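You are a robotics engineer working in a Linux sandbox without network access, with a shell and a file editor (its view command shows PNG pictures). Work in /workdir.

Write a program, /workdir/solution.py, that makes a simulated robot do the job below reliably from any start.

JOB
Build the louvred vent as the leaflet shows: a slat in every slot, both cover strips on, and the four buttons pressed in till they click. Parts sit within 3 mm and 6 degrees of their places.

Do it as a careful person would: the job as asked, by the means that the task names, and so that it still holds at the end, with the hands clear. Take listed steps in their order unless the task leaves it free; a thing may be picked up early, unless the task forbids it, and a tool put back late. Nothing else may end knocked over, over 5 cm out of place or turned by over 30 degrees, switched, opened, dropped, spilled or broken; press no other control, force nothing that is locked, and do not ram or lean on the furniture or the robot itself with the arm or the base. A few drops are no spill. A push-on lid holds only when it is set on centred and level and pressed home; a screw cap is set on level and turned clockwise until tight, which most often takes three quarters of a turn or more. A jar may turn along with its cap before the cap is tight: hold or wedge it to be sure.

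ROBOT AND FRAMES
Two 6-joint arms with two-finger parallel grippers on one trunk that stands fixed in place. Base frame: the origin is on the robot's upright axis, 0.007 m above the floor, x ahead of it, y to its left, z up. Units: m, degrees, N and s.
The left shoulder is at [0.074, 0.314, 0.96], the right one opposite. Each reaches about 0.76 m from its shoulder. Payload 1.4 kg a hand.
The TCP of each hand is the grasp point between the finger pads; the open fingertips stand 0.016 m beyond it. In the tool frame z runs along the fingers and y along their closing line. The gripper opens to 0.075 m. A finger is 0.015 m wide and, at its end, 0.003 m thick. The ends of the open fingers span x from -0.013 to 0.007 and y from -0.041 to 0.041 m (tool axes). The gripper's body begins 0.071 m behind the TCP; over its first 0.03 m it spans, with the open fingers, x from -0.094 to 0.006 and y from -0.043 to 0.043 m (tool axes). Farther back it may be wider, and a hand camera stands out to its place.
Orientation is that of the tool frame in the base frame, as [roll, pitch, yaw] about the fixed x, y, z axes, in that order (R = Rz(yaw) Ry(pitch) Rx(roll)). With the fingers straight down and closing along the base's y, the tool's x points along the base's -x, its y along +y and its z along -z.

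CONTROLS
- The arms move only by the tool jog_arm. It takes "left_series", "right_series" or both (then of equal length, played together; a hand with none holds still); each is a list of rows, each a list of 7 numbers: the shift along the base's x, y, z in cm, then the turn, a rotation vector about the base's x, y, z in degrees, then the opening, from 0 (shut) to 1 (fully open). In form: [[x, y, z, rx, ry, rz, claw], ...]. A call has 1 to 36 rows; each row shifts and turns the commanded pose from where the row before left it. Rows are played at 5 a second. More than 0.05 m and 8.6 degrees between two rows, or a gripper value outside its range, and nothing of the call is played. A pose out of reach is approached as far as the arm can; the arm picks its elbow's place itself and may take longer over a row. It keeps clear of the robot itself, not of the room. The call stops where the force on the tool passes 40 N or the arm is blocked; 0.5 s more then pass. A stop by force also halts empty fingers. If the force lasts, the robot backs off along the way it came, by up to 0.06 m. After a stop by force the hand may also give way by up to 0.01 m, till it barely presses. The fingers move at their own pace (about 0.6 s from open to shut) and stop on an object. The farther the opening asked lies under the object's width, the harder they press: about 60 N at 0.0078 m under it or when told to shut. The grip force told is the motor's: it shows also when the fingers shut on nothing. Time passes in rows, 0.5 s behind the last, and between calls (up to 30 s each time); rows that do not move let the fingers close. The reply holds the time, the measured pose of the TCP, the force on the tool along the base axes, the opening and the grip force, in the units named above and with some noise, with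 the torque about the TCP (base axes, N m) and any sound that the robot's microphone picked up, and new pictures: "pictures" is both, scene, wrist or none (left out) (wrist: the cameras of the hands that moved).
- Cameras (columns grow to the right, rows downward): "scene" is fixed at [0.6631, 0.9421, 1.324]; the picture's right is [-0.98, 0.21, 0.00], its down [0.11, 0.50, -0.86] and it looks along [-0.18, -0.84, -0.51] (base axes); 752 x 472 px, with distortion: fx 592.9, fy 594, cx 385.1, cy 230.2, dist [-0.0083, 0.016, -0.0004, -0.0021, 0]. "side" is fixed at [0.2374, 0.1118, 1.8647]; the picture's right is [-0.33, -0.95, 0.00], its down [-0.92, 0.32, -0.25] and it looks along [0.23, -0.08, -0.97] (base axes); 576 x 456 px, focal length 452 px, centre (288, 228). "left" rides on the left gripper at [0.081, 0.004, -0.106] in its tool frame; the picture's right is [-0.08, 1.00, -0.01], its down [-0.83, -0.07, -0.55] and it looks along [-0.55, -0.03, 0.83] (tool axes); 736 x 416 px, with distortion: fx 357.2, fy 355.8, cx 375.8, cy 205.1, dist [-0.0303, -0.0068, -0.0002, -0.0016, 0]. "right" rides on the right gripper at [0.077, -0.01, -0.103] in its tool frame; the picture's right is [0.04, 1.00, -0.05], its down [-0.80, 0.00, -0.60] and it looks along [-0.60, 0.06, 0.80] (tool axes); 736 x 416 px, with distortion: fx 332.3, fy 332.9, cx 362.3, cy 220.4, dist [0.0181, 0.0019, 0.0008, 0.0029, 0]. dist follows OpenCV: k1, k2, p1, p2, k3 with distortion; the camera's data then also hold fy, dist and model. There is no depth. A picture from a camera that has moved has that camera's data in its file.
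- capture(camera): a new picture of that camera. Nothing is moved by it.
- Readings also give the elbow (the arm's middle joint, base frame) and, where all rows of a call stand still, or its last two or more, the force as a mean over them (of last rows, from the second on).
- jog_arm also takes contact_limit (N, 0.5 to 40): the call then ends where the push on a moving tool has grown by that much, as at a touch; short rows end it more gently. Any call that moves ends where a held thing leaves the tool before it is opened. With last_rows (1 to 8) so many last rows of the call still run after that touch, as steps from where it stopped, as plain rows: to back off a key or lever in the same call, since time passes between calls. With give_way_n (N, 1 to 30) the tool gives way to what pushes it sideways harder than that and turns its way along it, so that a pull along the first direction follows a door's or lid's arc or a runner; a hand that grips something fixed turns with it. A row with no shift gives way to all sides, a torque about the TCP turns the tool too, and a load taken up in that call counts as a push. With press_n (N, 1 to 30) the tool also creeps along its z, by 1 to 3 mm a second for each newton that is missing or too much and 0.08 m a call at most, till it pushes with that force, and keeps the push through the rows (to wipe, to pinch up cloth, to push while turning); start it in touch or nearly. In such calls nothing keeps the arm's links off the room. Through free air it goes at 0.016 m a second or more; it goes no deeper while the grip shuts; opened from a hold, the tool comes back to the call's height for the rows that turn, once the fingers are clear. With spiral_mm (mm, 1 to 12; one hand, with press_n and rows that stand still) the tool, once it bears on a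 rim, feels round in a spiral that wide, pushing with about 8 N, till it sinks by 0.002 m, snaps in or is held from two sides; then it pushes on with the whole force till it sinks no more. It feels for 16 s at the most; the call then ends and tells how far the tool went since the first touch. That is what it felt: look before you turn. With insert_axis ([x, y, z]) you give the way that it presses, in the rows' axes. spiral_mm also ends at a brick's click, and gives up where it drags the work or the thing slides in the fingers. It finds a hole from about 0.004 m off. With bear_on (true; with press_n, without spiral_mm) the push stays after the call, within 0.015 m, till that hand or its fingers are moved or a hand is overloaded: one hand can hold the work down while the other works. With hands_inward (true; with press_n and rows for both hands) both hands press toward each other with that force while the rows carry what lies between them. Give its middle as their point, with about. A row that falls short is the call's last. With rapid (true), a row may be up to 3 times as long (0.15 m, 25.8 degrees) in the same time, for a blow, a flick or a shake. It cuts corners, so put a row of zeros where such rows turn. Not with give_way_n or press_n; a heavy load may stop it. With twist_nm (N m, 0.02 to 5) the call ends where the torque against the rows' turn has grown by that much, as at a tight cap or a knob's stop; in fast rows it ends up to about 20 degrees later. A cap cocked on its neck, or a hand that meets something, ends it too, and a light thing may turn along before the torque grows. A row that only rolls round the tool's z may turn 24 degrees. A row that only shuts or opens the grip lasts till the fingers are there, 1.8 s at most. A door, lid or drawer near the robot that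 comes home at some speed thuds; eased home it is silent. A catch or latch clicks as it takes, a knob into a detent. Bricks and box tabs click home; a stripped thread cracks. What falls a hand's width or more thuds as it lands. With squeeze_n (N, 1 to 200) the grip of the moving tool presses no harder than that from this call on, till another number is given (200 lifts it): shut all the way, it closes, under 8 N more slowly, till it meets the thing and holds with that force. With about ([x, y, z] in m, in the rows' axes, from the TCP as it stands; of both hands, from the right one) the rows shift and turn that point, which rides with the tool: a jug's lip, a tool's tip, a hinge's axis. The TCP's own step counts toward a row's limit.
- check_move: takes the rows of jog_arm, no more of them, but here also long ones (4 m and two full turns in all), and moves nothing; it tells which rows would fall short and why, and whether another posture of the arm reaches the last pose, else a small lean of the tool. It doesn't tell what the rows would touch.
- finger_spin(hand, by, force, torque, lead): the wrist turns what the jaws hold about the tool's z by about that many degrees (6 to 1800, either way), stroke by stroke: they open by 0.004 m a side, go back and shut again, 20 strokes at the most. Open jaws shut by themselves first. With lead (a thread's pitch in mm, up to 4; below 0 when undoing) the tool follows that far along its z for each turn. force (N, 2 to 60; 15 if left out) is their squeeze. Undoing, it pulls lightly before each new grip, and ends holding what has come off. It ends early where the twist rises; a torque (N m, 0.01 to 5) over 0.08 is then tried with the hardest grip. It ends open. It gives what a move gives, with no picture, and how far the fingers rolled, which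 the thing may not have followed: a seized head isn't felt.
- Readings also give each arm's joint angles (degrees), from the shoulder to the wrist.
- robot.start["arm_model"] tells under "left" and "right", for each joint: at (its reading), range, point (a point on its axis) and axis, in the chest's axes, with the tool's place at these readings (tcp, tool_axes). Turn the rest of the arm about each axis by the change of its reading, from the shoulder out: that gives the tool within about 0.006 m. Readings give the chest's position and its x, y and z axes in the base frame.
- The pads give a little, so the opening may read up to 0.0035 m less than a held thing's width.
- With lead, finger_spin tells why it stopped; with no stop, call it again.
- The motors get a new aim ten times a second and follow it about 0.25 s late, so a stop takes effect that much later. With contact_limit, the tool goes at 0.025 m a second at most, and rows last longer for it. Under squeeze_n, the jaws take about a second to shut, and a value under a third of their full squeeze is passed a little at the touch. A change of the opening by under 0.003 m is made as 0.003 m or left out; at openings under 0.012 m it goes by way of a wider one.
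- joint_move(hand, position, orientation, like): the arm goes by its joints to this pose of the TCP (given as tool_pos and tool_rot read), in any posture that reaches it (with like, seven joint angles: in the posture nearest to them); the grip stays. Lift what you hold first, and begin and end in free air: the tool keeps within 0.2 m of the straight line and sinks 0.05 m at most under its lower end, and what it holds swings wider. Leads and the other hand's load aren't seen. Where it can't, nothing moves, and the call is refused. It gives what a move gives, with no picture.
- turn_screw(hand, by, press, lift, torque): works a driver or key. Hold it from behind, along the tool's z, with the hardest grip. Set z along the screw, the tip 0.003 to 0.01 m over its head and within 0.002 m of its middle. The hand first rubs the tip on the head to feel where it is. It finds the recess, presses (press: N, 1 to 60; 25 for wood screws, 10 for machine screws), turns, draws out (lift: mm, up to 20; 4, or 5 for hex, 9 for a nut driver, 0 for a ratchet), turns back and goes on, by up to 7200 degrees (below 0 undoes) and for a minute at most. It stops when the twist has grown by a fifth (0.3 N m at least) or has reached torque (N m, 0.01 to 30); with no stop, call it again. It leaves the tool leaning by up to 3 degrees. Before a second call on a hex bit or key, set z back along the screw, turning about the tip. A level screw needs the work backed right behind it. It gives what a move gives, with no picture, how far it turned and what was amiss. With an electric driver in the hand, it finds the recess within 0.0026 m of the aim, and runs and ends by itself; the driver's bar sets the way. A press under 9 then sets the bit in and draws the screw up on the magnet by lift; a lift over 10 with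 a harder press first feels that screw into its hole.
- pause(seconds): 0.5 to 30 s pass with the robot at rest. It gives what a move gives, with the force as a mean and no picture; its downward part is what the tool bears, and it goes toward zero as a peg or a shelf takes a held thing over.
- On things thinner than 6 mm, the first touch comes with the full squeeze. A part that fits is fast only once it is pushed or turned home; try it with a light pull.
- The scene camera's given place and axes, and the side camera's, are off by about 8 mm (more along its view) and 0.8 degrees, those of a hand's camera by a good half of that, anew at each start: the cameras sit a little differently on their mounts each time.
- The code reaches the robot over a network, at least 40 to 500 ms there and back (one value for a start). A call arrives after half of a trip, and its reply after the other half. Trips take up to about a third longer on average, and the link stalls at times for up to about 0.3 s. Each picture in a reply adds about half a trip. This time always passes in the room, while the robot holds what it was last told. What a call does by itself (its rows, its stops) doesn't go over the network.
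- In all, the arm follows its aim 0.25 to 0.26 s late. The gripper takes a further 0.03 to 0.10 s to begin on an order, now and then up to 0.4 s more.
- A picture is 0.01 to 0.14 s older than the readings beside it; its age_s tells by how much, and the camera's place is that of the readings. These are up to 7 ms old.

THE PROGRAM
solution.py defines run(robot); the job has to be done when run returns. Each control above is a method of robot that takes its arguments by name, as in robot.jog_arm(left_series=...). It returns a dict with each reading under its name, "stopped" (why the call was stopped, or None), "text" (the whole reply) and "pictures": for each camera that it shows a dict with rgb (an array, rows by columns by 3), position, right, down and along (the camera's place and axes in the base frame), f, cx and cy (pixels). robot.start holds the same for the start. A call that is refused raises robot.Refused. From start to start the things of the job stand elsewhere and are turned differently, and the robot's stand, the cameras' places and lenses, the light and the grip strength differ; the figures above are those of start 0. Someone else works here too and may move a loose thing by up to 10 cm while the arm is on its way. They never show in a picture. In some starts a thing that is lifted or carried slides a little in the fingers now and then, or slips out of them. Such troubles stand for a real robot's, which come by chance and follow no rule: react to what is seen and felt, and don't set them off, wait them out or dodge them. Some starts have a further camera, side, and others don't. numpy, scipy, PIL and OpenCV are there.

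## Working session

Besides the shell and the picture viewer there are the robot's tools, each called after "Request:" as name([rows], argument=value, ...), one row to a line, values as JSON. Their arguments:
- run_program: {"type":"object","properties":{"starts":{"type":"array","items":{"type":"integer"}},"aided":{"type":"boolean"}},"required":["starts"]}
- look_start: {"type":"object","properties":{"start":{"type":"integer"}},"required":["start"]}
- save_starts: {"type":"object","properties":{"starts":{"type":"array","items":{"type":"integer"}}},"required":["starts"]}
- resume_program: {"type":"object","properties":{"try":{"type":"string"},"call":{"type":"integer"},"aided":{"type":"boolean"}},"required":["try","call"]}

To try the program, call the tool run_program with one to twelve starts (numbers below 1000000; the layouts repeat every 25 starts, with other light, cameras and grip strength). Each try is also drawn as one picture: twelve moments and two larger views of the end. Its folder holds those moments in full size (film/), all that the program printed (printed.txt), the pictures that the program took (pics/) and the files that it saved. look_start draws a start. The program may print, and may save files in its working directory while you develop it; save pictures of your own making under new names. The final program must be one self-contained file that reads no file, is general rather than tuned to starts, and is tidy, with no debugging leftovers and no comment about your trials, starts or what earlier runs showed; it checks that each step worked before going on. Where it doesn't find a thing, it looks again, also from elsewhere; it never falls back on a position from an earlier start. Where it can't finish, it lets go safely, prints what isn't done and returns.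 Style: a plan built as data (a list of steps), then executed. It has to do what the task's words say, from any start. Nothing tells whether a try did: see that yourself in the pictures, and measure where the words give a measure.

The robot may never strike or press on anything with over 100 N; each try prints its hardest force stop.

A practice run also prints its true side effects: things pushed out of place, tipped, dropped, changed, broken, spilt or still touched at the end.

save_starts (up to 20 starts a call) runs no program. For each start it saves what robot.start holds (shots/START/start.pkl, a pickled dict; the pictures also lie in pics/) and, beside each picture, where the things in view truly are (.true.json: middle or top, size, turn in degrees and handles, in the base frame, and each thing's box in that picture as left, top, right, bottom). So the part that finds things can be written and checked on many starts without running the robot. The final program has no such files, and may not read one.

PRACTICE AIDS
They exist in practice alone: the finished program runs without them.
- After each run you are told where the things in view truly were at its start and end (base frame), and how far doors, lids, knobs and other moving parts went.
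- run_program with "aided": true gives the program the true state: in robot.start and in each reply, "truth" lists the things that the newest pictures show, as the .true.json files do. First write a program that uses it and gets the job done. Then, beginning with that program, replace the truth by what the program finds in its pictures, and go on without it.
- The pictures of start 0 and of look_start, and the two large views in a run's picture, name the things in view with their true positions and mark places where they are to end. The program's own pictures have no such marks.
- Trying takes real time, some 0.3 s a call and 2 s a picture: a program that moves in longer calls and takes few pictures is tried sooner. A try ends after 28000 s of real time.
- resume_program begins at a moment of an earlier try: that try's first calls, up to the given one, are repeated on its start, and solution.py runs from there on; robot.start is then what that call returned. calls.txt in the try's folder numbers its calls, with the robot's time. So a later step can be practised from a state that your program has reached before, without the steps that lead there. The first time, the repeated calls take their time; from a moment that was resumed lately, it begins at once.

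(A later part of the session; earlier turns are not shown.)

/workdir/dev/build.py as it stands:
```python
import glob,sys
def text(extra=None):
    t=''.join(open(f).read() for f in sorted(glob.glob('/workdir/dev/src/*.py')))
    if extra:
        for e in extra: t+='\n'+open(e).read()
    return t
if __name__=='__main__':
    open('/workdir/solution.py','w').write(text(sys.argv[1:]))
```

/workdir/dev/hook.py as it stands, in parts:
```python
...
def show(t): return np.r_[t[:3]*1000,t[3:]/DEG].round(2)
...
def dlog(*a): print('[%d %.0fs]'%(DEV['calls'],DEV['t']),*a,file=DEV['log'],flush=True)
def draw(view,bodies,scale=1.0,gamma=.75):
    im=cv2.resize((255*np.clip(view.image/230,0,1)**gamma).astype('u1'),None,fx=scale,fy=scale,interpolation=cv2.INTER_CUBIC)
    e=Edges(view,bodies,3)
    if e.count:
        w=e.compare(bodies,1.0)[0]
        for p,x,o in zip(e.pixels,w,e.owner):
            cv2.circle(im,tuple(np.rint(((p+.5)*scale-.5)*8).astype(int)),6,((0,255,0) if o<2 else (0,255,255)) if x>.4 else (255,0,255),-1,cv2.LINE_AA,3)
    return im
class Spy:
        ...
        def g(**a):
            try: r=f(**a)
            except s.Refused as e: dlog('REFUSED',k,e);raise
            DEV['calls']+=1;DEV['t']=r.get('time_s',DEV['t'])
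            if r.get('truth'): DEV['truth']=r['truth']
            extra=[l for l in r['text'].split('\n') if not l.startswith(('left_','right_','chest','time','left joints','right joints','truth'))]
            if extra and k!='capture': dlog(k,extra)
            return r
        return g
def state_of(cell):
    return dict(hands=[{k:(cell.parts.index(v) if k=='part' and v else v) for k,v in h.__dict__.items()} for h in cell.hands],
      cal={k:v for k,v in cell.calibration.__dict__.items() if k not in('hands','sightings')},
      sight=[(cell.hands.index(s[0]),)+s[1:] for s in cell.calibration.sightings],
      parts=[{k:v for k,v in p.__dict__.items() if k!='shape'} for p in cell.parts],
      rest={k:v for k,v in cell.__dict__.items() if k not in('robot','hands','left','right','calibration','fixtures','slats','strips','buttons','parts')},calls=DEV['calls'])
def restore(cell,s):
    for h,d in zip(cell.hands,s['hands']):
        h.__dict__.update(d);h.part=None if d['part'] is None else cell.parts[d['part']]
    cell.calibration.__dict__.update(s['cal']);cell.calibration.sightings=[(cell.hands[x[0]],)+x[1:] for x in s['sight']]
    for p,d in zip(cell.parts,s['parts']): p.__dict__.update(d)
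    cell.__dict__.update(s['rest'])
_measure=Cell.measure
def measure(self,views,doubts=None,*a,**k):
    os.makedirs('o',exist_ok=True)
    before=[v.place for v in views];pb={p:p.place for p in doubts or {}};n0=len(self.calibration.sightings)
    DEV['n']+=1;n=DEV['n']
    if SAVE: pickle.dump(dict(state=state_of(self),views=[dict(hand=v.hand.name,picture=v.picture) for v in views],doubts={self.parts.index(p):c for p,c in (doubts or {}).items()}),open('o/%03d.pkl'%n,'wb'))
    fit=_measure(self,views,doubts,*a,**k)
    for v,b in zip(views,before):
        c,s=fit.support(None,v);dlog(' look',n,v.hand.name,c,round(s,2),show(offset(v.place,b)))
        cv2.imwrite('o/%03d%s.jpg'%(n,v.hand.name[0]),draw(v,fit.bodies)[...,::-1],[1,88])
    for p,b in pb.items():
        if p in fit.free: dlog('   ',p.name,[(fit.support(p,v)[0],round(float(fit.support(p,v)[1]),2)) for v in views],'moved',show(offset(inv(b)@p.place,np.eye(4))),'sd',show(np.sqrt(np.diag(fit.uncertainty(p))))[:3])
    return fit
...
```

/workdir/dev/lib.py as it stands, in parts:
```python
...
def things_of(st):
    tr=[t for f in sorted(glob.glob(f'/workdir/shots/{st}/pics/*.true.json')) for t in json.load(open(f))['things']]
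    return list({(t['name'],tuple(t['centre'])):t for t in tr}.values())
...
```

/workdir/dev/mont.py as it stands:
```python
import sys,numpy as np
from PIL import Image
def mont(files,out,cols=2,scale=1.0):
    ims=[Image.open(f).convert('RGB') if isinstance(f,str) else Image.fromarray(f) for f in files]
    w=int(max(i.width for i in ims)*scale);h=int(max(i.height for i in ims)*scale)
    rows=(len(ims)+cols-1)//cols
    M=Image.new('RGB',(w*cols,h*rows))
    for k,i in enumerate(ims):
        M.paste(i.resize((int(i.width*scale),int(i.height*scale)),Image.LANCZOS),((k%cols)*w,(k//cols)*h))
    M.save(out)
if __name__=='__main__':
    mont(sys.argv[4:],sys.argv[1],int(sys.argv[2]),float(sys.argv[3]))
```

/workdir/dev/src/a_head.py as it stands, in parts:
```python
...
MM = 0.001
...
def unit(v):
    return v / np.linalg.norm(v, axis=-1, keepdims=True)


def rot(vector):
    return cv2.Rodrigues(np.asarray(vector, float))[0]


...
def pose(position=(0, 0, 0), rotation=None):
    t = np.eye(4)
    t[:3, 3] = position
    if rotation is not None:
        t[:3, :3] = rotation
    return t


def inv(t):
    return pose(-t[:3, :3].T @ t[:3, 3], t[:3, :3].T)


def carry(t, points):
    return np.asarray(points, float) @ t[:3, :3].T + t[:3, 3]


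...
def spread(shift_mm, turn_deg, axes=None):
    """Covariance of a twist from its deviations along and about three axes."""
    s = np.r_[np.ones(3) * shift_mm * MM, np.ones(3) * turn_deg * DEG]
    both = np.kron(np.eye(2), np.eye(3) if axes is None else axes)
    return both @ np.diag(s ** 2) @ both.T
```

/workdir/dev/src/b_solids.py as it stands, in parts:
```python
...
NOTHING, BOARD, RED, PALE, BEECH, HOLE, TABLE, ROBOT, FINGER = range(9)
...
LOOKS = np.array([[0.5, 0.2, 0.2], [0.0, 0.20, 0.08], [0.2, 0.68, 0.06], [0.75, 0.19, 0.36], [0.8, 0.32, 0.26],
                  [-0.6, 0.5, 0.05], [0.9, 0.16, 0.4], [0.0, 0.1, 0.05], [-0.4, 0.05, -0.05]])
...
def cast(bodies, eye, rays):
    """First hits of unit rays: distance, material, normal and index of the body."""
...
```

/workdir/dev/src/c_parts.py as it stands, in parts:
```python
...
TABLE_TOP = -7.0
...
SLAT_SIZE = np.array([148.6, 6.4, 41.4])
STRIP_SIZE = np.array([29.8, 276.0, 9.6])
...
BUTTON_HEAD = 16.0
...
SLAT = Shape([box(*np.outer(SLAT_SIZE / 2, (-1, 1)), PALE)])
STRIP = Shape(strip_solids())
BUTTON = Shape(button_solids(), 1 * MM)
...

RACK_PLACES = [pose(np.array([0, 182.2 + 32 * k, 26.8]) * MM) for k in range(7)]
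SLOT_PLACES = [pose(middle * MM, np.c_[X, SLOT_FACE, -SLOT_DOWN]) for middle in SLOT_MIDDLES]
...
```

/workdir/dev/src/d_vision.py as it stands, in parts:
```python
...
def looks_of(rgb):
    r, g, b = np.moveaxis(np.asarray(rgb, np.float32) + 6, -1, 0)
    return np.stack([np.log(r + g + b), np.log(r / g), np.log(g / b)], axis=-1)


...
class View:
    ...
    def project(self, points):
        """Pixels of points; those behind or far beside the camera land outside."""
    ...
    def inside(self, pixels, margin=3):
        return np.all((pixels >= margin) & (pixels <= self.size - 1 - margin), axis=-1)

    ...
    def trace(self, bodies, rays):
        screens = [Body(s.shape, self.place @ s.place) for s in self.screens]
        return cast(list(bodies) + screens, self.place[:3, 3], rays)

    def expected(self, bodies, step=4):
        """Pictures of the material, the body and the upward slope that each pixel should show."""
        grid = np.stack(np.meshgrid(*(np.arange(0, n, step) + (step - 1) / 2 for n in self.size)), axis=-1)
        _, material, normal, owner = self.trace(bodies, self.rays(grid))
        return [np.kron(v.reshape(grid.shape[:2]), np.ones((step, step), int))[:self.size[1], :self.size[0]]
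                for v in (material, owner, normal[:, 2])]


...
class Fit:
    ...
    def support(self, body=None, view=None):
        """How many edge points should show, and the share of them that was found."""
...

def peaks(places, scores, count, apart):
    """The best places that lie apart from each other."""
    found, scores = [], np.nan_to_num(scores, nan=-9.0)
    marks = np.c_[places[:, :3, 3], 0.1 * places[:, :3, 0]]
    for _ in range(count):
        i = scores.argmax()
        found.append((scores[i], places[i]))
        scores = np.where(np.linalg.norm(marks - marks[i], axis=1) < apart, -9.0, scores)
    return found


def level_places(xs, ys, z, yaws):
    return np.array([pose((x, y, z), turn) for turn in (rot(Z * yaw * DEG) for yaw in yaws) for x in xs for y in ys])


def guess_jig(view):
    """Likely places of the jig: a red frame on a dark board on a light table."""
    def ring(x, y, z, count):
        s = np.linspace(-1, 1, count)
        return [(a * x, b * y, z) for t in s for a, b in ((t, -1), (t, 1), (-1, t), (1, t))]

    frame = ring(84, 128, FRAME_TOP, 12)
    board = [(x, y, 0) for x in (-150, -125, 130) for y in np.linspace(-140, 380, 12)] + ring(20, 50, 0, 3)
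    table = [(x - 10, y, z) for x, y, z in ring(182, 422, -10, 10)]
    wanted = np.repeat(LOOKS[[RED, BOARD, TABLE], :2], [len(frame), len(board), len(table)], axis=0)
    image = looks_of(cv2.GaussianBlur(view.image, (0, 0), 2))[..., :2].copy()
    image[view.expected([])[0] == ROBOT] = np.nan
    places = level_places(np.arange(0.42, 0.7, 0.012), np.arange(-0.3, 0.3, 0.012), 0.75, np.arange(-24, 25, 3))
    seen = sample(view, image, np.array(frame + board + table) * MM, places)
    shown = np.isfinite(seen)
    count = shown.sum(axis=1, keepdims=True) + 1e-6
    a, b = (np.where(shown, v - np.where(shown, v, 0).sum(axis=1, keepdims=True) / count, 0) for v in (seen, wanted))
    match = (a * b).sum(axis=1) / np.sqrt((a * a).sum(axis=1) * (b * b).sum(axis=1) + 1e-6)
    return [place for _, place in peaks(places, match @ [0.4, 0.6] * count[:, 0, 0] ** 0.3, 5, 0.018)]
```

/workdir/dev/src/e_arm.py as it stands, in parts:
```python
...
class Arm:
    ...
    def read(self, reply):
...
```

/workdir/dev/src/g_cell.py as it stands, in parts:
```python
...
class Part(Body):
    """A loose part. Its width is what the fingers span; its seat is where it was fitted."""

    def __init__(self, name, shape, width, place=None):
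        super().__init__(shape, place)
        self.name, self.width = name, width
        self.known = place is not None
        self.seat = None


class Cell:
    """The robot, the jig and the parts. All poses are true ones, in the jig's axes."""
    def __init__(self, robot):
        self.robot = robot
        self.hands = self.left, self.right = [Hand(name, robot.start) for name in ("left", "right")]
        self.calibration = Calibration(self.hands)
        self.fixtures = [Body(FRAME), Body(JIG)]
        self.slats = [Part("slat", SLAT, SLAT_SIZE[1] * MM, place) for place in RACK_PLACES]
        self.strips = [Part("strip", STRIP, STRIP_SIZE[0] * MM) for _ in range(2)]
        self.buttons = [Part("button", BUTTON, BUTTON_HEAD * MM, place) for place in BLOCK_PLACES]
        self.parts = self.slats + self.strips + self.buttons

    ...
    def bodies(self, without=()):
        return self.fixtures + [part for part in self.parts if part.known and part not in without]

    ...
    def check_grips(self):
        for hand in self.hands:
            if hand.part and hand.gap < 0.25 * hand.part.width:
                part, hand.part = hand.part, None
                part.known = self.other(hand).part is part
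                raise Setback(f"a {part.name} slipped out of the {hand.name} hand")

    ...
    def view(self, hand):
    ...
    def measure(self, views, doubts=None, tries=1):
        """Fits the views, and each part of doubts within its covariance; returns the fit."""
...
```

```bash
cd /workdir && grep -E "STEP|TROUBLE|insert_slat|  slat|settle|END|jog_arm" runs/011_start5/dev.txt | cut -c1-150 | tail -n +18; cat runs/011_start5/printed.txt
```

```text
[67 140s]     slat [(100, 0.74)] moved [ 0.83  1.34 -1.5   0.49  0.18  0.42] sd [1.77 1.72 0.45]
[75 157s]     slat [(88, 0.26), (123, 0.65)] moved [-1.65 -0.04 -2.75  0.18 -0.06 -0.6 ] sd [0.41 0.31 0.34]
[76 160s]  lead r insert_slat err [-0.7 -0.6 -0.8 -0.2  0.3 -0.1] F [ 0.1 -0.2  0.4] gap 5.8
[77 162s]  lead r settle err [-0.4 -0.7 -0.4  0.   0.2 -0.2] F [-1.4  0.4  0.7] gap 5.8
[78 169s]  lead r insert_slat err [ 0.  -2.3  1.9  0.7  0.1 -0.2] F [-0.9  0.  -0.3] gap 5.8
[82 174s]     slat [(16, 0.38)] moved [-0.    0.01  0.27  0.01  0.05  0.  ] sd [0.5  0.52 0.54]
[82 174s] STEP 3 slat 3
[84 178s]     slat [(114, 0.61)] moved [-0.39 -0.05 -0.04  0.45  0.13  0.38] sd [0.79 0.17 0.49]
[91 200s]     slat [(96, 0.79)] moved [ 0.64  1.36 -1.71  0.48 -0.45  0.44] sd [2.76 1.74 0.45]
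[99 216s]     slat [(71, 0.47), (125, 0.6)] moved [-1.32 -0.03 -3.03  0.18 -0.58 -0.76] sd [0.35 0.28 0.29]
[100 219s]  lead r insert_slat err [ 0.1 -1.8 -1.3 -0.3 -0.  -0.2] F [-2.4 -0.8  0. ] gap 5.8
[101 220s]  lead r settle err [ 0.  -1.4 -1.  -0.2  0.1 -0.3] F [-1.2 -0.7  0.2] gap 5.8
[102 221s]  lead r settle err [ 0.5 -1.   0.  -0.1  0.1 -0. ] F [-1.3 -0.1 -0.1] gap 5.8
[103 228s]  lead r insert_slat err [ 0.2 -1.2  1.5  0.4  0.1 -0.1] F [-0.4  1.   1.8] gap 5.8
[107 233s]     slat [(22, 0.6)] moved [-0.    0.01  0.24 -0.    0.    0.  ] sd [0.5  0.45 0.45]
[107 233s] STEP 4 slat 4
[109 238s]     slat [(105, 0.53)] moved [-0.17 -0.84 -0.03 -1.54  0.01 -0.06] sd [0.95 0.19 0.49]
[111 242s]  lead l settle err [-1.1  0.4 -1.4  0.   0.1 -0. ] F [-1.4 -0.8 -1.4] gap 24.1
[117 258s]     slat [(92, 0.78)] moved [ 0.4   1.67 -1.96  0.58 -0.96  0.45] sd [2.77 1.75 0.45]
[125 275s]     slat [(67, 0.53), (125, 0.72)] moved [-1.69  0.39 -3.51  0.18 -1.   -0.56] sd [0.36 0.32 0.34]
[126 278s]  lead r insert_slat err [-3.7  0.2 -2.1 -0.3  0.3 -0.2] F [-1.8  0.1 -0.5] gap 5.8
[127 279s]  lead r settle err [-2.4 -3.5 -3.2 -0.2  0.3 -0.3] F [-1.8 -0.2  0.3] gap 5.8
[128 280s]  lead r settle err [-1.6 -2.7 -2.1 -0.1  0.4 -0.2] F [-1.4 -0.2  1.5] gap 5.8
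[129 281s]  lead r settle err [ 0.  -2.6 -1.1 -0.2  0.  -0.3] F [ 1.1  0.1 -1.1] gap 5.8
[130 282s]  lead r settle err [-1.5 -2.4 -1.6 -0.1  0.3 -0. ] F [0.8 0.1 0.2] gap 5.8
[131 283s]  lead r settle err [-1.5 -2.5 -1.5 -0.1  0.4 -0. ] F [-1.1 -0.6 -0.4] gap 5.8
[132 284s]  lead r settle err [ 0.7 -2.1 -0.7 -0.  -0.1 -0.2] F [ 0.7 -0.5  0. ] gap 5.8
[133 291s]  lead r insert_slat err [-0.5 -1.1  1.6  0.4  0.1 -0.2] F [-1.6  0.5  0.4] gap 5.8
[137 296s]     slat [(32, 0.5)] moved [-0.    0.01  0.02  0.01 -0.02  0.  ] sd [0.5  0.44 0.48]
[137 296s] STEP 5 slat 5
[139 301s]     slat [(114, 0.52)] moved [-0.27 -0.   -0.01  0.13 -0.04  0.07] sd [0.74 0.22 0.49]
[146 320s]     slat [(93, 0.79)] moved [ 0.37  1.08 -3.5   0.39 -1.46 -0.2 ] sd [2.78 1.72 0.44]
[148 324s]  lead r settle err [ 0.4 -1.  -1.1  0.1  0.  -0.2] F [ 1.1 -0.3  0. ] gap 29.9
[155 340s]     slat [(44, 0.77), (123, 0.68)] moved [-1.29 -0.19 -4.75  0.09 -1.59 -0.79] sd [0.32 0.26 0.3 ]
[156 343s]  lead r insert_slat err [-1.6 -0.3  0.1 -0.2 -0.1  0.1] F [-1.7 -0.8 -0.3] gap 5.8
[157 344s]  lead r settle err [-1.3 -1.  -3.  -0.2  0.4 -0. ] F [-1.  -0.1  0.2] gap 5.8
[158 345s]  lead r settle err [-0.2 -0.6 -2.1 -0.   0.1 -0.1] F [ 0.9 -0.1  0.7] gap 5.8
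[159 353s]  lead r insert_slat err [ 0.1 -3.   2.3  0.5  0.2 -0.1] F [-3.2 -1.1  1.2] gap 5.8
[160 356s]  lead r insert_slat err [ 0.8 -0.6 -0.7  0.2  0.  -0.3] F [0.4 0.5 0.8] gap 5.8
[164 361s]     slat [(92, 0.67)] moved [-0.03 -0.01 -0.02  0.47 -0.33 -0.01] sd [0.49 0.35 0.45]
[164 361s] STEP 6 slat 6
[166 365s]     slat [(97, 0.47)] moved [-0.3  -0.13 -0.02 -0.02 -0.   -0.06] sd [0.74 0.23 0.48]
[173 385s]     slat [(92, 0.81)] moved [1.29 1.57 0.08 0.57 2.15 0.09] sd [2.76 1.78 0.44]
[181 410s]     slat [(57, 0.74), (83, 0.53)] moved [-3.1   0.05 -0.64  0.44  1.82 -0.58] sd [0.28 0.31 0.3 ]
[182 412s]  lead r insert_slat err [-1.3 -1.9 -2.7 -0.4  0.5 -0.1] F [0.8 1.  0.1] gap 5.8
[183 413s]  lead r settle err [-1.4 -0.4 -1.8  0.1  0.3  0.2] F [ 1.7  0.2 -0.1] gap 5.8
[184 414s]  lead r settle err [-1.  -1.4 -2.4 -0.3  0.3 -0. ] F [-0.8 -0.4 -1.5] gap 5.8
[185 415s]  lead r settle err [-0.3 -1.3 -1.4 -0.2  0.1 -0. ] F [-0.3 -0.6 -1.3] gap 5.8
[186 416s]  lead r settle err [-0.3 -1.1 -1.4 -0.1  0.1 -0.1] F [-0.2 -1.5 -0.2] gap 5.8
[187 424s]  lead r insert_slat err [-0.4 -1.6  1.9  0.3  0.2 -0.1] F [-1.2 -0.7  0.5] gap 5.8
[191 429s]     slat [(95, 0.66)] moved [ 0.   -0.05 -0.63 -1.1  -0.34 -0.03] sd [0.5  0.34 0.45]
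[191 429s] STEP 7 slat 7
[193 433s]     slat [(109, 0.63)] moved [-0.15 -0.29  0.04  0.27 -0.15  0.11] sd [0.74 0.2  0.49]
[195 437s]  lead l settle err [-0.5 -1.  -1.8 -0.1 -0.1  0.1] F [-1.7 -0.5  0.1] gap 24.1
[196 438s]  lead l settle err [-1.3 -0.2 -1.8 -0.1  0.1  0.1] F [-4.4 -0.7  0. ] gap 24.1
[202 455s]     slat [(93, 0.8)] moved [-0.59  1.59 -0.87  0.53 -2.34  0.46] sd [2.76 1.74 0.44]
[211 480s]     slat [(51, 0.75), (72, 0.45)] moved [-1.97 -0.15 -1.8   0.32 -2.1  -0.39] sd [0.29 0.33 0.32]
[212 482s]  lead r insert_slat err [-2.4  1.4 -1.3 -0.2 -0.1  0.3] F [5.2 1.6 0.3] gap 5.8
[213 484s]  lead r settle err [-1.2 -0.9 -1.5 -0.2  0.3  0.1] F [-1.4 -0.4  0.4] gap 5.8
[214 485s]  lead r settle err [-0.7 -1.  -2.9 -0.2  0.2 -0.1] F [ 0.2 -0.7  0.5] gap 5.8
[215 486s]  lead r settle err [-1.9 -1.7 -1.6 -0.3  0.3  0.1] F [ 5.   2.5 -0.2] gap 5.8
[216 487s]  lead r settle err [-0.9 -1.1 -1.5 -0.2  0.3 -0. ] F [-0.2  0.6  1. ] gap 5.8
[217 488s]  lead r settle err [ 0.2 -0.6 -1.1  0.  -0.2 -0.1] F [1.6 0.5 0.7] gap 5.8
[218 496s]  lead r insert_slat err [-0.2 -1.8  1.7  0.3 -0.1 -0.2] F [-0.7 -0.5  1.3] gap 5.8
[222 501s]     slat [(86, 0.71)] moved [-0.    0.02 -0.77 -1.03 -0.15 -0.  ] sd [0.5  0.34 0.44]
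[222 501s] END cpu 43.96817294900001
```

```bash
cd /workdir
python3 - <<'E'
import pickle
for s in (5,0):
    L=pickle.load(open(f'runs/007_start{s}/log.pkl','rb'))
    print(type(L),len(L))
    x=L[0] if isinstance(L,(list,tuple)) else L
    print(type(x), list(x.keys())[:30] if isinstance(x,dict) else len(x))
E
python3 dev/mont.py /tmp/m.png 2 0.9 runs/011_start5/o/{001r,004r,005r,002r}.jpg
```

```text
<class 'tuple'> 2
<class 'dict'> ['stopped', 'text', 'time_s', 'left_tool_pos', 'left_tool_rot', 'left_ft_force', 'left_torque', 'left_finger_gap', 'left_gripper_force', 'left_joint angles', 'left_elbow', 'right_tool_pos', 'right_tool_rot', 'right_ft_force', 'right_torque', 'right_finger_gap', 'right_gripper_force', 'right_joint angles', 'right_elbow', 'chest position', 'chest axes', 'truth', 'pictures', 'arm_model']
<class 'tuple'> 2
<class 'dict'> ['stopped', 'text', 'time_s', 'left_tool_pos', 'left_tool_rot', 'left_ft_force', 'left_torque', 'left_finger_gap', 'left_gripper_force', 'left_joint angles', 'left_elbow', 'right_tool_pos', 'right_tool_rot', 'right_ft_force', 'right_torque', 'right_finger_gap', 'right_gripper_force', 'right_joint angles', 'right_elbow', 'chest position', 'chest axes', 'truth', 'pictures', 'arm_model']
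```

View /tmp/m.png

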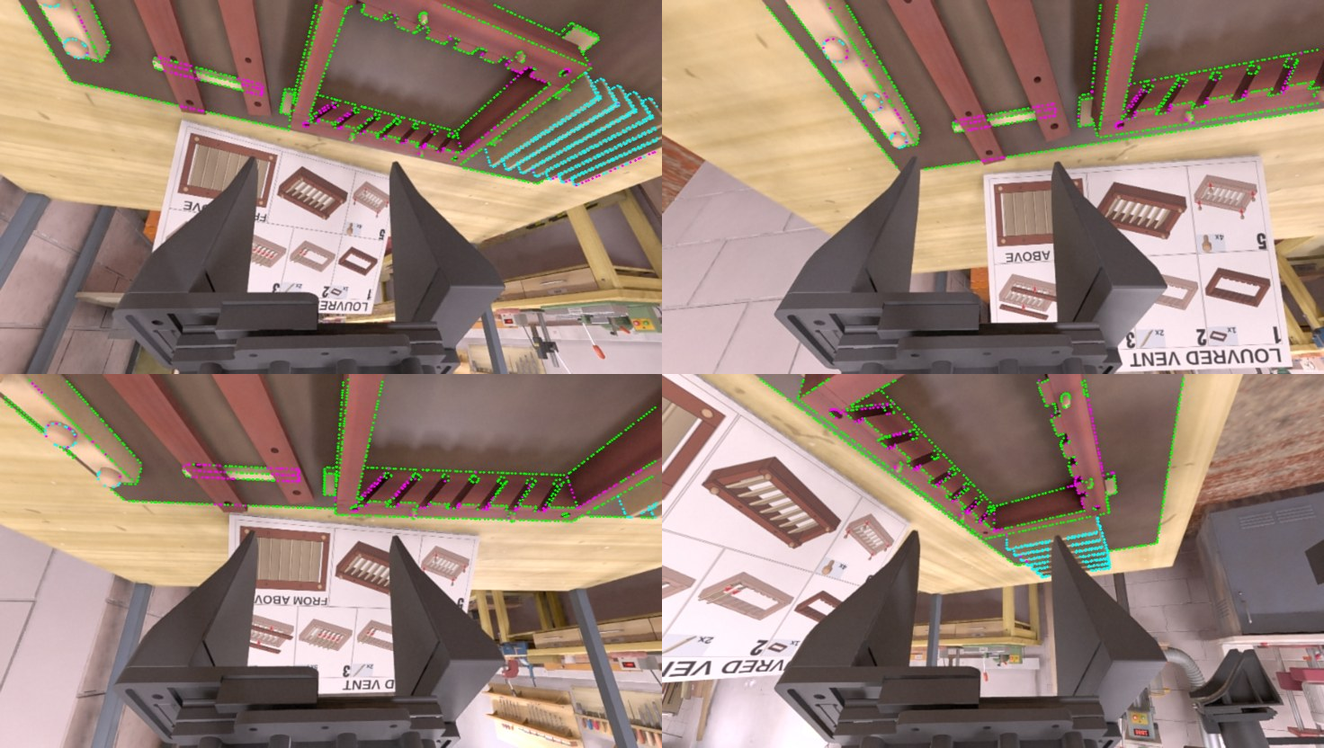

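```bash
cd /workdir && python3 - <<'E'
p='dev/src/d_vision.py';s=open(p).read()
s=s.replace('''        """Pictures of the material, the body and the upward slope that each pixel should show."""
        grid = np.stack(np.meshgrid(*(np.arange(0, n, step) + (step - 1) / 2 for n in self.size)), axis=-1)
        _, material, normal, owner = self.trace(bodies, self.rays(grid))
        return [np.kron(v.reshape(grid.shape[:2]), np.ones((step, step), int))[:self.size[1], :self.size[0]]
                for v in (material, owner, normal[:, 2])]
''','''        """Pictures of the material that each pixel should show, and of its distance."""
        grid = np.stack(np.meshgrid(*(np.arange(0, n, step) + (step - 1) / 2 for n in self.size)), axis=-1)
        depth, material, _, _ = self.trace(bodies, self.rays(grid))
        return [np.kron(v.reshape(grid.shape[:2]), np.ones((step, step), int))[:self.size[1], :self.size[0]]
                for v in (material, depth)]
''')
open(p,'w').write(s)
E
cat > dev/src/d_wsearch.py <<'E'


# ---------------------------------------------------------------- searching for loose parts

VOXEL = 4 * MM
SEARCHED = np.array([[-0.24, -0.5, -0.008], [0.24, 0.5, 0.08]])
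TINTS = np.array([NOTHING, BOARD, RED, PALE, PALE, BOARD, PALE, NOTHING, NOTHING])


def tints_seen(view, expected):
    """Each pixel's tint: dark board, red wood or light wood."""
    looks = looks_of(cv2.GaussianBlur(view.image, (0, 0), 1.0))
    cast_shown = [np.median(looks[expected == m], axis=0) - LOOKS[m] for m in (BOARD, RED) if np.sum(expected == m) > 500]
    usual = LOOKS + np.mean(cast_shown or [np.median(looks, axis=(0, 1)) - LOOKS[NOTHING]], axis=0)
    materials = [BOARD, RED, PALE, BEECH]
    distances = [np.sum(((looks - usual[m]) / (0.5, 0.13, 0.11)) ** 2, axis=-1) for m in materials]
    return TINTS[materials][np.argmin(distances, axis=0)]


def evidence(view, bodies, tint, points):
    """For each point: above zero if the view shows the tint there unexpectedly, below if another."""
    expected, depth = view.expected(bodies)
    explained = cv2.dilate(np.isin(TINTS[expected], (tint, NOTHING)).astype(np.uint8), np.ones((5, 5))) > 0
    votes = np.where(tints_seen(view, expected) == tint, np.where(explained, 0.1, 1.0), -1.5)
    pixels = view.project(points)
    shown = np.flatnonzero(view.inside(pixels))
    columns, rows = np.rint(pixels[shown]).astype(int).T
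    result = np.zeros(len(points))
    result[shown] = votes[rows, columns] * (np.linalg.norm(points[shown] - view.place[:3, 3], axis=1) < depth[rows, columns])
    return result


def guess_places(views, bodies, kind, count=4):
    """Places where a part could rest on the known bodies and explain what the views show, best first."""
    axes = [np.arange(low, high, VOXEL) for low, high in SEARCHED.T]
    grid = np.stack(np.meshgrid(*axes, indexing="ij"), axis=-1)
    field = sum(evidence(view, bodies, kind.tint, grid.reshape(-1, 3)) for view in views).reshape(grid.shape[:3])
    sky = Z * 8.0
    rays = unit(grid[:, :, 0].reshape(-1, 3) - sky)
    ground = np.maximum(8.0 + cast(bodies, sky, rays)[0] * rays[:, 2], TABLE_TOP * MM).reshape(grid.shape[:2])

    def rest(trials):
        """Lowers each trial (x, y, yaw, pitch, roll) until it touches; gives scores, heights and rotations."""
        turns = Rotation.from_euler("ZYX", trials[:, 2:]).as_matrix() @ kind.lying
        beads = np.einsum("pij,nj->pni", turns, kind.beads[:, :3]) + np.c_[trials[:, :2], np.zeros(len(trials))][:, None]
        i, j = (np.clip(np.rint((beads[..., n] - axes[n][0]) / VOXEL).astype(int), 0, len(axes[n]) - 1) for n in (0, 1))
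        heights = (ground[i, j] + kind.beads[:, 3] - beads[..., 2]).max(axis=1)
        k = np.clip(np.rint((beads[..., 2] + heights[:, None] - axes[2][0]) / VOXEL).astype(int), 0, len(axes[2]) - 1)
        return field[i, j, k].mean(axis=1) - 8 * (heights - ground[i, j].mean(axis=1)), heights, turns

    chance = np.random.default_rng(0)
    low = (grid[..., 2] > ground[..., None]) & (grid[..., 2] < ground[..., None] + 0.035)
    appeal = np.maximum(field * low, 0).max(axis=2).ravel() ** 2 + 1e-9
    seeds = grid[:, :, 0, :2].reshape(-1, 2)[chance.choice(len(appeal), 20000, p=appeal / appeal.sum())]
    trials = np.c_[seeds, chance.uniform(-np.pi, np.pi, len(seeds)),
                   chance.normal(0, kind.tilts, (len(seeds), 2)) * (chance.random((len(seeds), 2)) < 0.4)]
    for size in (1.0, 0.7, 0.5, 0.3, 0.2, 0.1):
        trials = trials[best_apart(trials[:, :2], rest(trials)[0], 12, 0.03, 25)]
        jitter = chance.normal(0, 1, (12, len(trials), 5)) * (chance.random((12, len(trials), 5)) < 0.5)
        trials = np.r_[trials, (trials + jitter * size * [0.012, 0.012, 0.12, *kind.tilts / 2]).reshape(-1, 5)]
    scores, heights, turns = rest(trials)
    return [(scores[i], pose((*trials[i, :2], heights[i]), turns[i])) for i in best_apart(trials[:, :2], scores, count, 0.015)]


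def best_apart(marks, scores, count, apart, each=1):
    """Indices of the best few in each of the best neighbourhoods."""
    left, chosen = np.argsort(-scores), []
    while len(left) and count:
        near = np.linalg.norm(marks[left] - marks[left[0]], axis=1) < apart
        chosen, left, count = chosen + list(left[near][:each]), left[~near], count - 1
    return chosen
E
python3 - <<'E'
p='/workdir/dev/src/d_vision.py';s=open(p).read()
a=s.index('def peaks(');b=s.index('def level_places')
s=s[:a]+s[b:]
s=s.replace("""    return [place for _, place in peaks(places, match @ [0.4, 0.6] * count[:, 0, 0] ** 0.3, 5, 0.018)]""",
"""    marks = np.c_[places[:, :3, 3], 0.1 * places[:, :3, 0]]
    return places[best_apart(marks, match @ [0.4, 0.6] * count[:, 0, 0] ** 0.3, 5, 0.018)]""")
open(p,'w').write(s)
p='/workdir/dev/src/c_parts.py';s=open(p).read()
s=s.replace("""RACK_PLACES =""","""

class Kind:
    \"\"\"A kind of loose part: the width that the fingers span, and beads (x, y, z, radius) that fill it.

    Turned by lying it has its length along x; tilts says how far it may pitch and roll from there.
    \"\"\"

    def __init__(self, name, shape, width, tint, beads, lying, tilts):
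        self.name, self.shape, self.width, self.tint = name, shape, width * MM, tint
        self.beads, self.lying, self.tilts = np.array(beads) * MM, rot(lying * np.pi / 2), np.radians(tilts)


def beads_in(size):
    radius = size.min() / 2
    return [(*middle, radius) for middle in itertools.product(
        *(np.linspace(radius - side / 2, side / 2 - radius, int(np.ceil(side / 10))) for side in size))]


SLATS = Kind("slat", SLAT, SLAT_SIZE[1], PALE, beads_in(SLAT_SIZE), X, (15, 50))
STRIPS = Kind("strip", STRIP, STRIP_SIZE[0], RED, beads_in(STRIP_SIZE), Z, (8, 20))
BUTTONS = Kind("button", BUTTON, BUTTON_HEAD, PALE,
               [(*(4 * s * axis), 4) for axis in (X, Y, Z) for s in (-1, 1)] + [(0, 0, z, 4) for z in (0, -10, -15, -20)],
               Y, (60, 1))

RACK_PLACES =""")
open(p,'w').write(s)
E
sed -i 's/part\.width/part.kind.width/g; s/part\.name/part.kind.name/g' dev/src/g_cell.py
python3 - <<'E'
p='/workdir/dev/src/g_cell.py';s=open(p).read()
s=s.replace('''    """A loose part. Its width is what the fingers span; its seat is where it was fitted."""

    def __init__(self, name, shape, width, place=None):
        super().__init__(shape, place)
        self.name, self.width = name, width
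''','''    """A loose part. Its place may be unknown; its seat is where it was fitted."""

    def __init__(self, kind, place=None):
        super().__init__(kind.shape, place)
        self.kind = kind
''')
s=s.replace('Part("slat", SLAT, SLAT_SIZE[1] * MM, place)','Part(SLATS, place)').replace('Part("strip", STRIP, STRIP_SIZE[0] * MM)','Part(STRIPS)').replace('Part("button", BUTTON, BUTTON_HEAD * MM, place)','Part(BUTTONS, place)')
open(p,'w').write(s)
p='/workdir/dev/hook.py';s=open(p).read()
s=s.replace("if k!='shape'}","if k not in('shape','kind')}").replace("dlog('   ',p.name","dlog('   ',p.kind.name")
open(p,'w').write(s)
E
cat >> dev/lib.py <<'E'
_h=open('/workdir/dev/hook.py').read()
exec(_h[_h.index('def state_of'):_h.index('_measure=')])
class FakeRobot:
    class Refused(Exception): pass
    def __init__(s,start): s.start=start
_cells={}
def cell_at(run,name):
    """cell restored from a checkpoint ('cp8') or a look ('o/013'); returns cell, views, doubts"""
    if run not in _cells: _cells[run]=Cell(FakeRobot(pickle.load(open(f'/workdir/runs/{run}/start.pkl','rb'))))
    cell=_cells[run];d=pickle.load(open(f'/workdir/runs/{run}/{name}.pkl','rb'))
    restore(cell,d.get('state',d));views=[]
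    for v in d.get('views',[]):
        cell.robot.capture=lambda camera:dict(pictures={camera:v['picture']})
        views.append(cell.view(getattr(cell,v['hand'])))
    return cell,views,{cell.parts[i]:c for i,c in d.get('doubts',{}).items()}
E
cat > /tmp/t1.py <<'E'
exec(open('/workdir/dev/lib.py').read())
vs=[]
for n in (1,4,5):
    cell,v,_=cell_at('011_start5','o/%03d'%n);cell.measure(v);vs+=v
J=cell.calibration.jig
for t in things_of(5):
    if 'strip' in t['name']: print(carry(inv(J),t['centre'])*1000,t.get('turn_deg',t))
for st in cell.strips:
    t0=time.time();g=guess_places(vs,cell.bodies(),STRIPS);print(time.time()-t0)
    for sc,p in g: print(round(sc,2),p[:3,3]*1000,np.degrees(np.arctan2(p[1,1],p[0,1])),p[2,:3])
    st.place=g[0][1];st.known=True
    fit=cell.measure(vs,{st:spread(5,3)},5);p=st.place;print(' fit',fit.support(st),p[:3,3]*1000,np.degrees(np.arctan2(p[1,1],p[0,1])),p[2,:3])
ims=[draw(v,cell.bodies(),.9,False) for v in vs]
pal=np.zeros((9,3),'u1');pal[RED]=(200,0,0);pal[PALE]=(250,240,180);pal[BOARD]=(60,60,60)
ims.append(cv2.resize(pal[tints_seen(vs[0],vs[0].expected(cell.bodies())[0])],ims[0].shape[1::-1]))
Image.fromarray(np.vstack([np.hstack(ims[:2]),np.hstack(ims[2:])])).save('/tmp/m.png')
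E
python3 /tmp/t1.py
```

```text
[ -24.58 -208.52   14.94] {'name': 'cover strip', 'centre': [0.542, -0.225, 0.766], 'size': [0.276, 0.03, 0.01], 'yaw': -167.0, 'tilt': 0, 'foot_top_z': [0.761, 0.771], 'box': [286, 138, 374, 223]}
[  -0.66 -277.55   15.17] {'name': 'cover strip', 'centre': [0.566, -0.294, 0.766], 'size': [0.276, 0.03, 0.01], 'yaw': -173.0, 'tilt': 0, 'foot_top_z': [0.761, 0.771], 'box': [309, 114, 389, 204]}
0.711036205291748
1.88 [  18.25 -268.35   25.52] 0.6394350891826966 [ 0.02 -0.15  0.99]
1.61 [  -8.12 -200.     28.77] -169.6813388280842 [-0.03  0.17  0.98]
1.58 [  -9.59 -279.74   13.87] 6.824745000377642 [ 0.   -0.01  1.  ]
1.43 [  46.04 -268.32   21.52] -178.89288740049108 [-0.    0.16  0.99]
 fit (420, np.float64(0.7084668994955587)) [   1.71 -276.77   12.68] 6.83972147351886 [ 0.01 -0.01  1.  ]
0.6523315906524658
1.62 [ -11.81 -201.23   21.32] -168.08414876525794 [0.03 0.09 1.  ]
1.31 [ -37.34 -215.61   13.08] 16.17028910413056 [ 0.03 -0.    1.  ]
1.17 [  16.17 -197.17   18.29] -170.22215071008392 [0.01 0.09 1.  ]
0.93 [ -70.69 -220.01   15.8 ] 15.185111513043273 [0.01 0.09 1.  ]
 fit (362, np.float64(0.7353475742521627)) [ -21.58 -207.19   12.64] -167.1254764625875 [-0.01  0.01  1.  ]
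```

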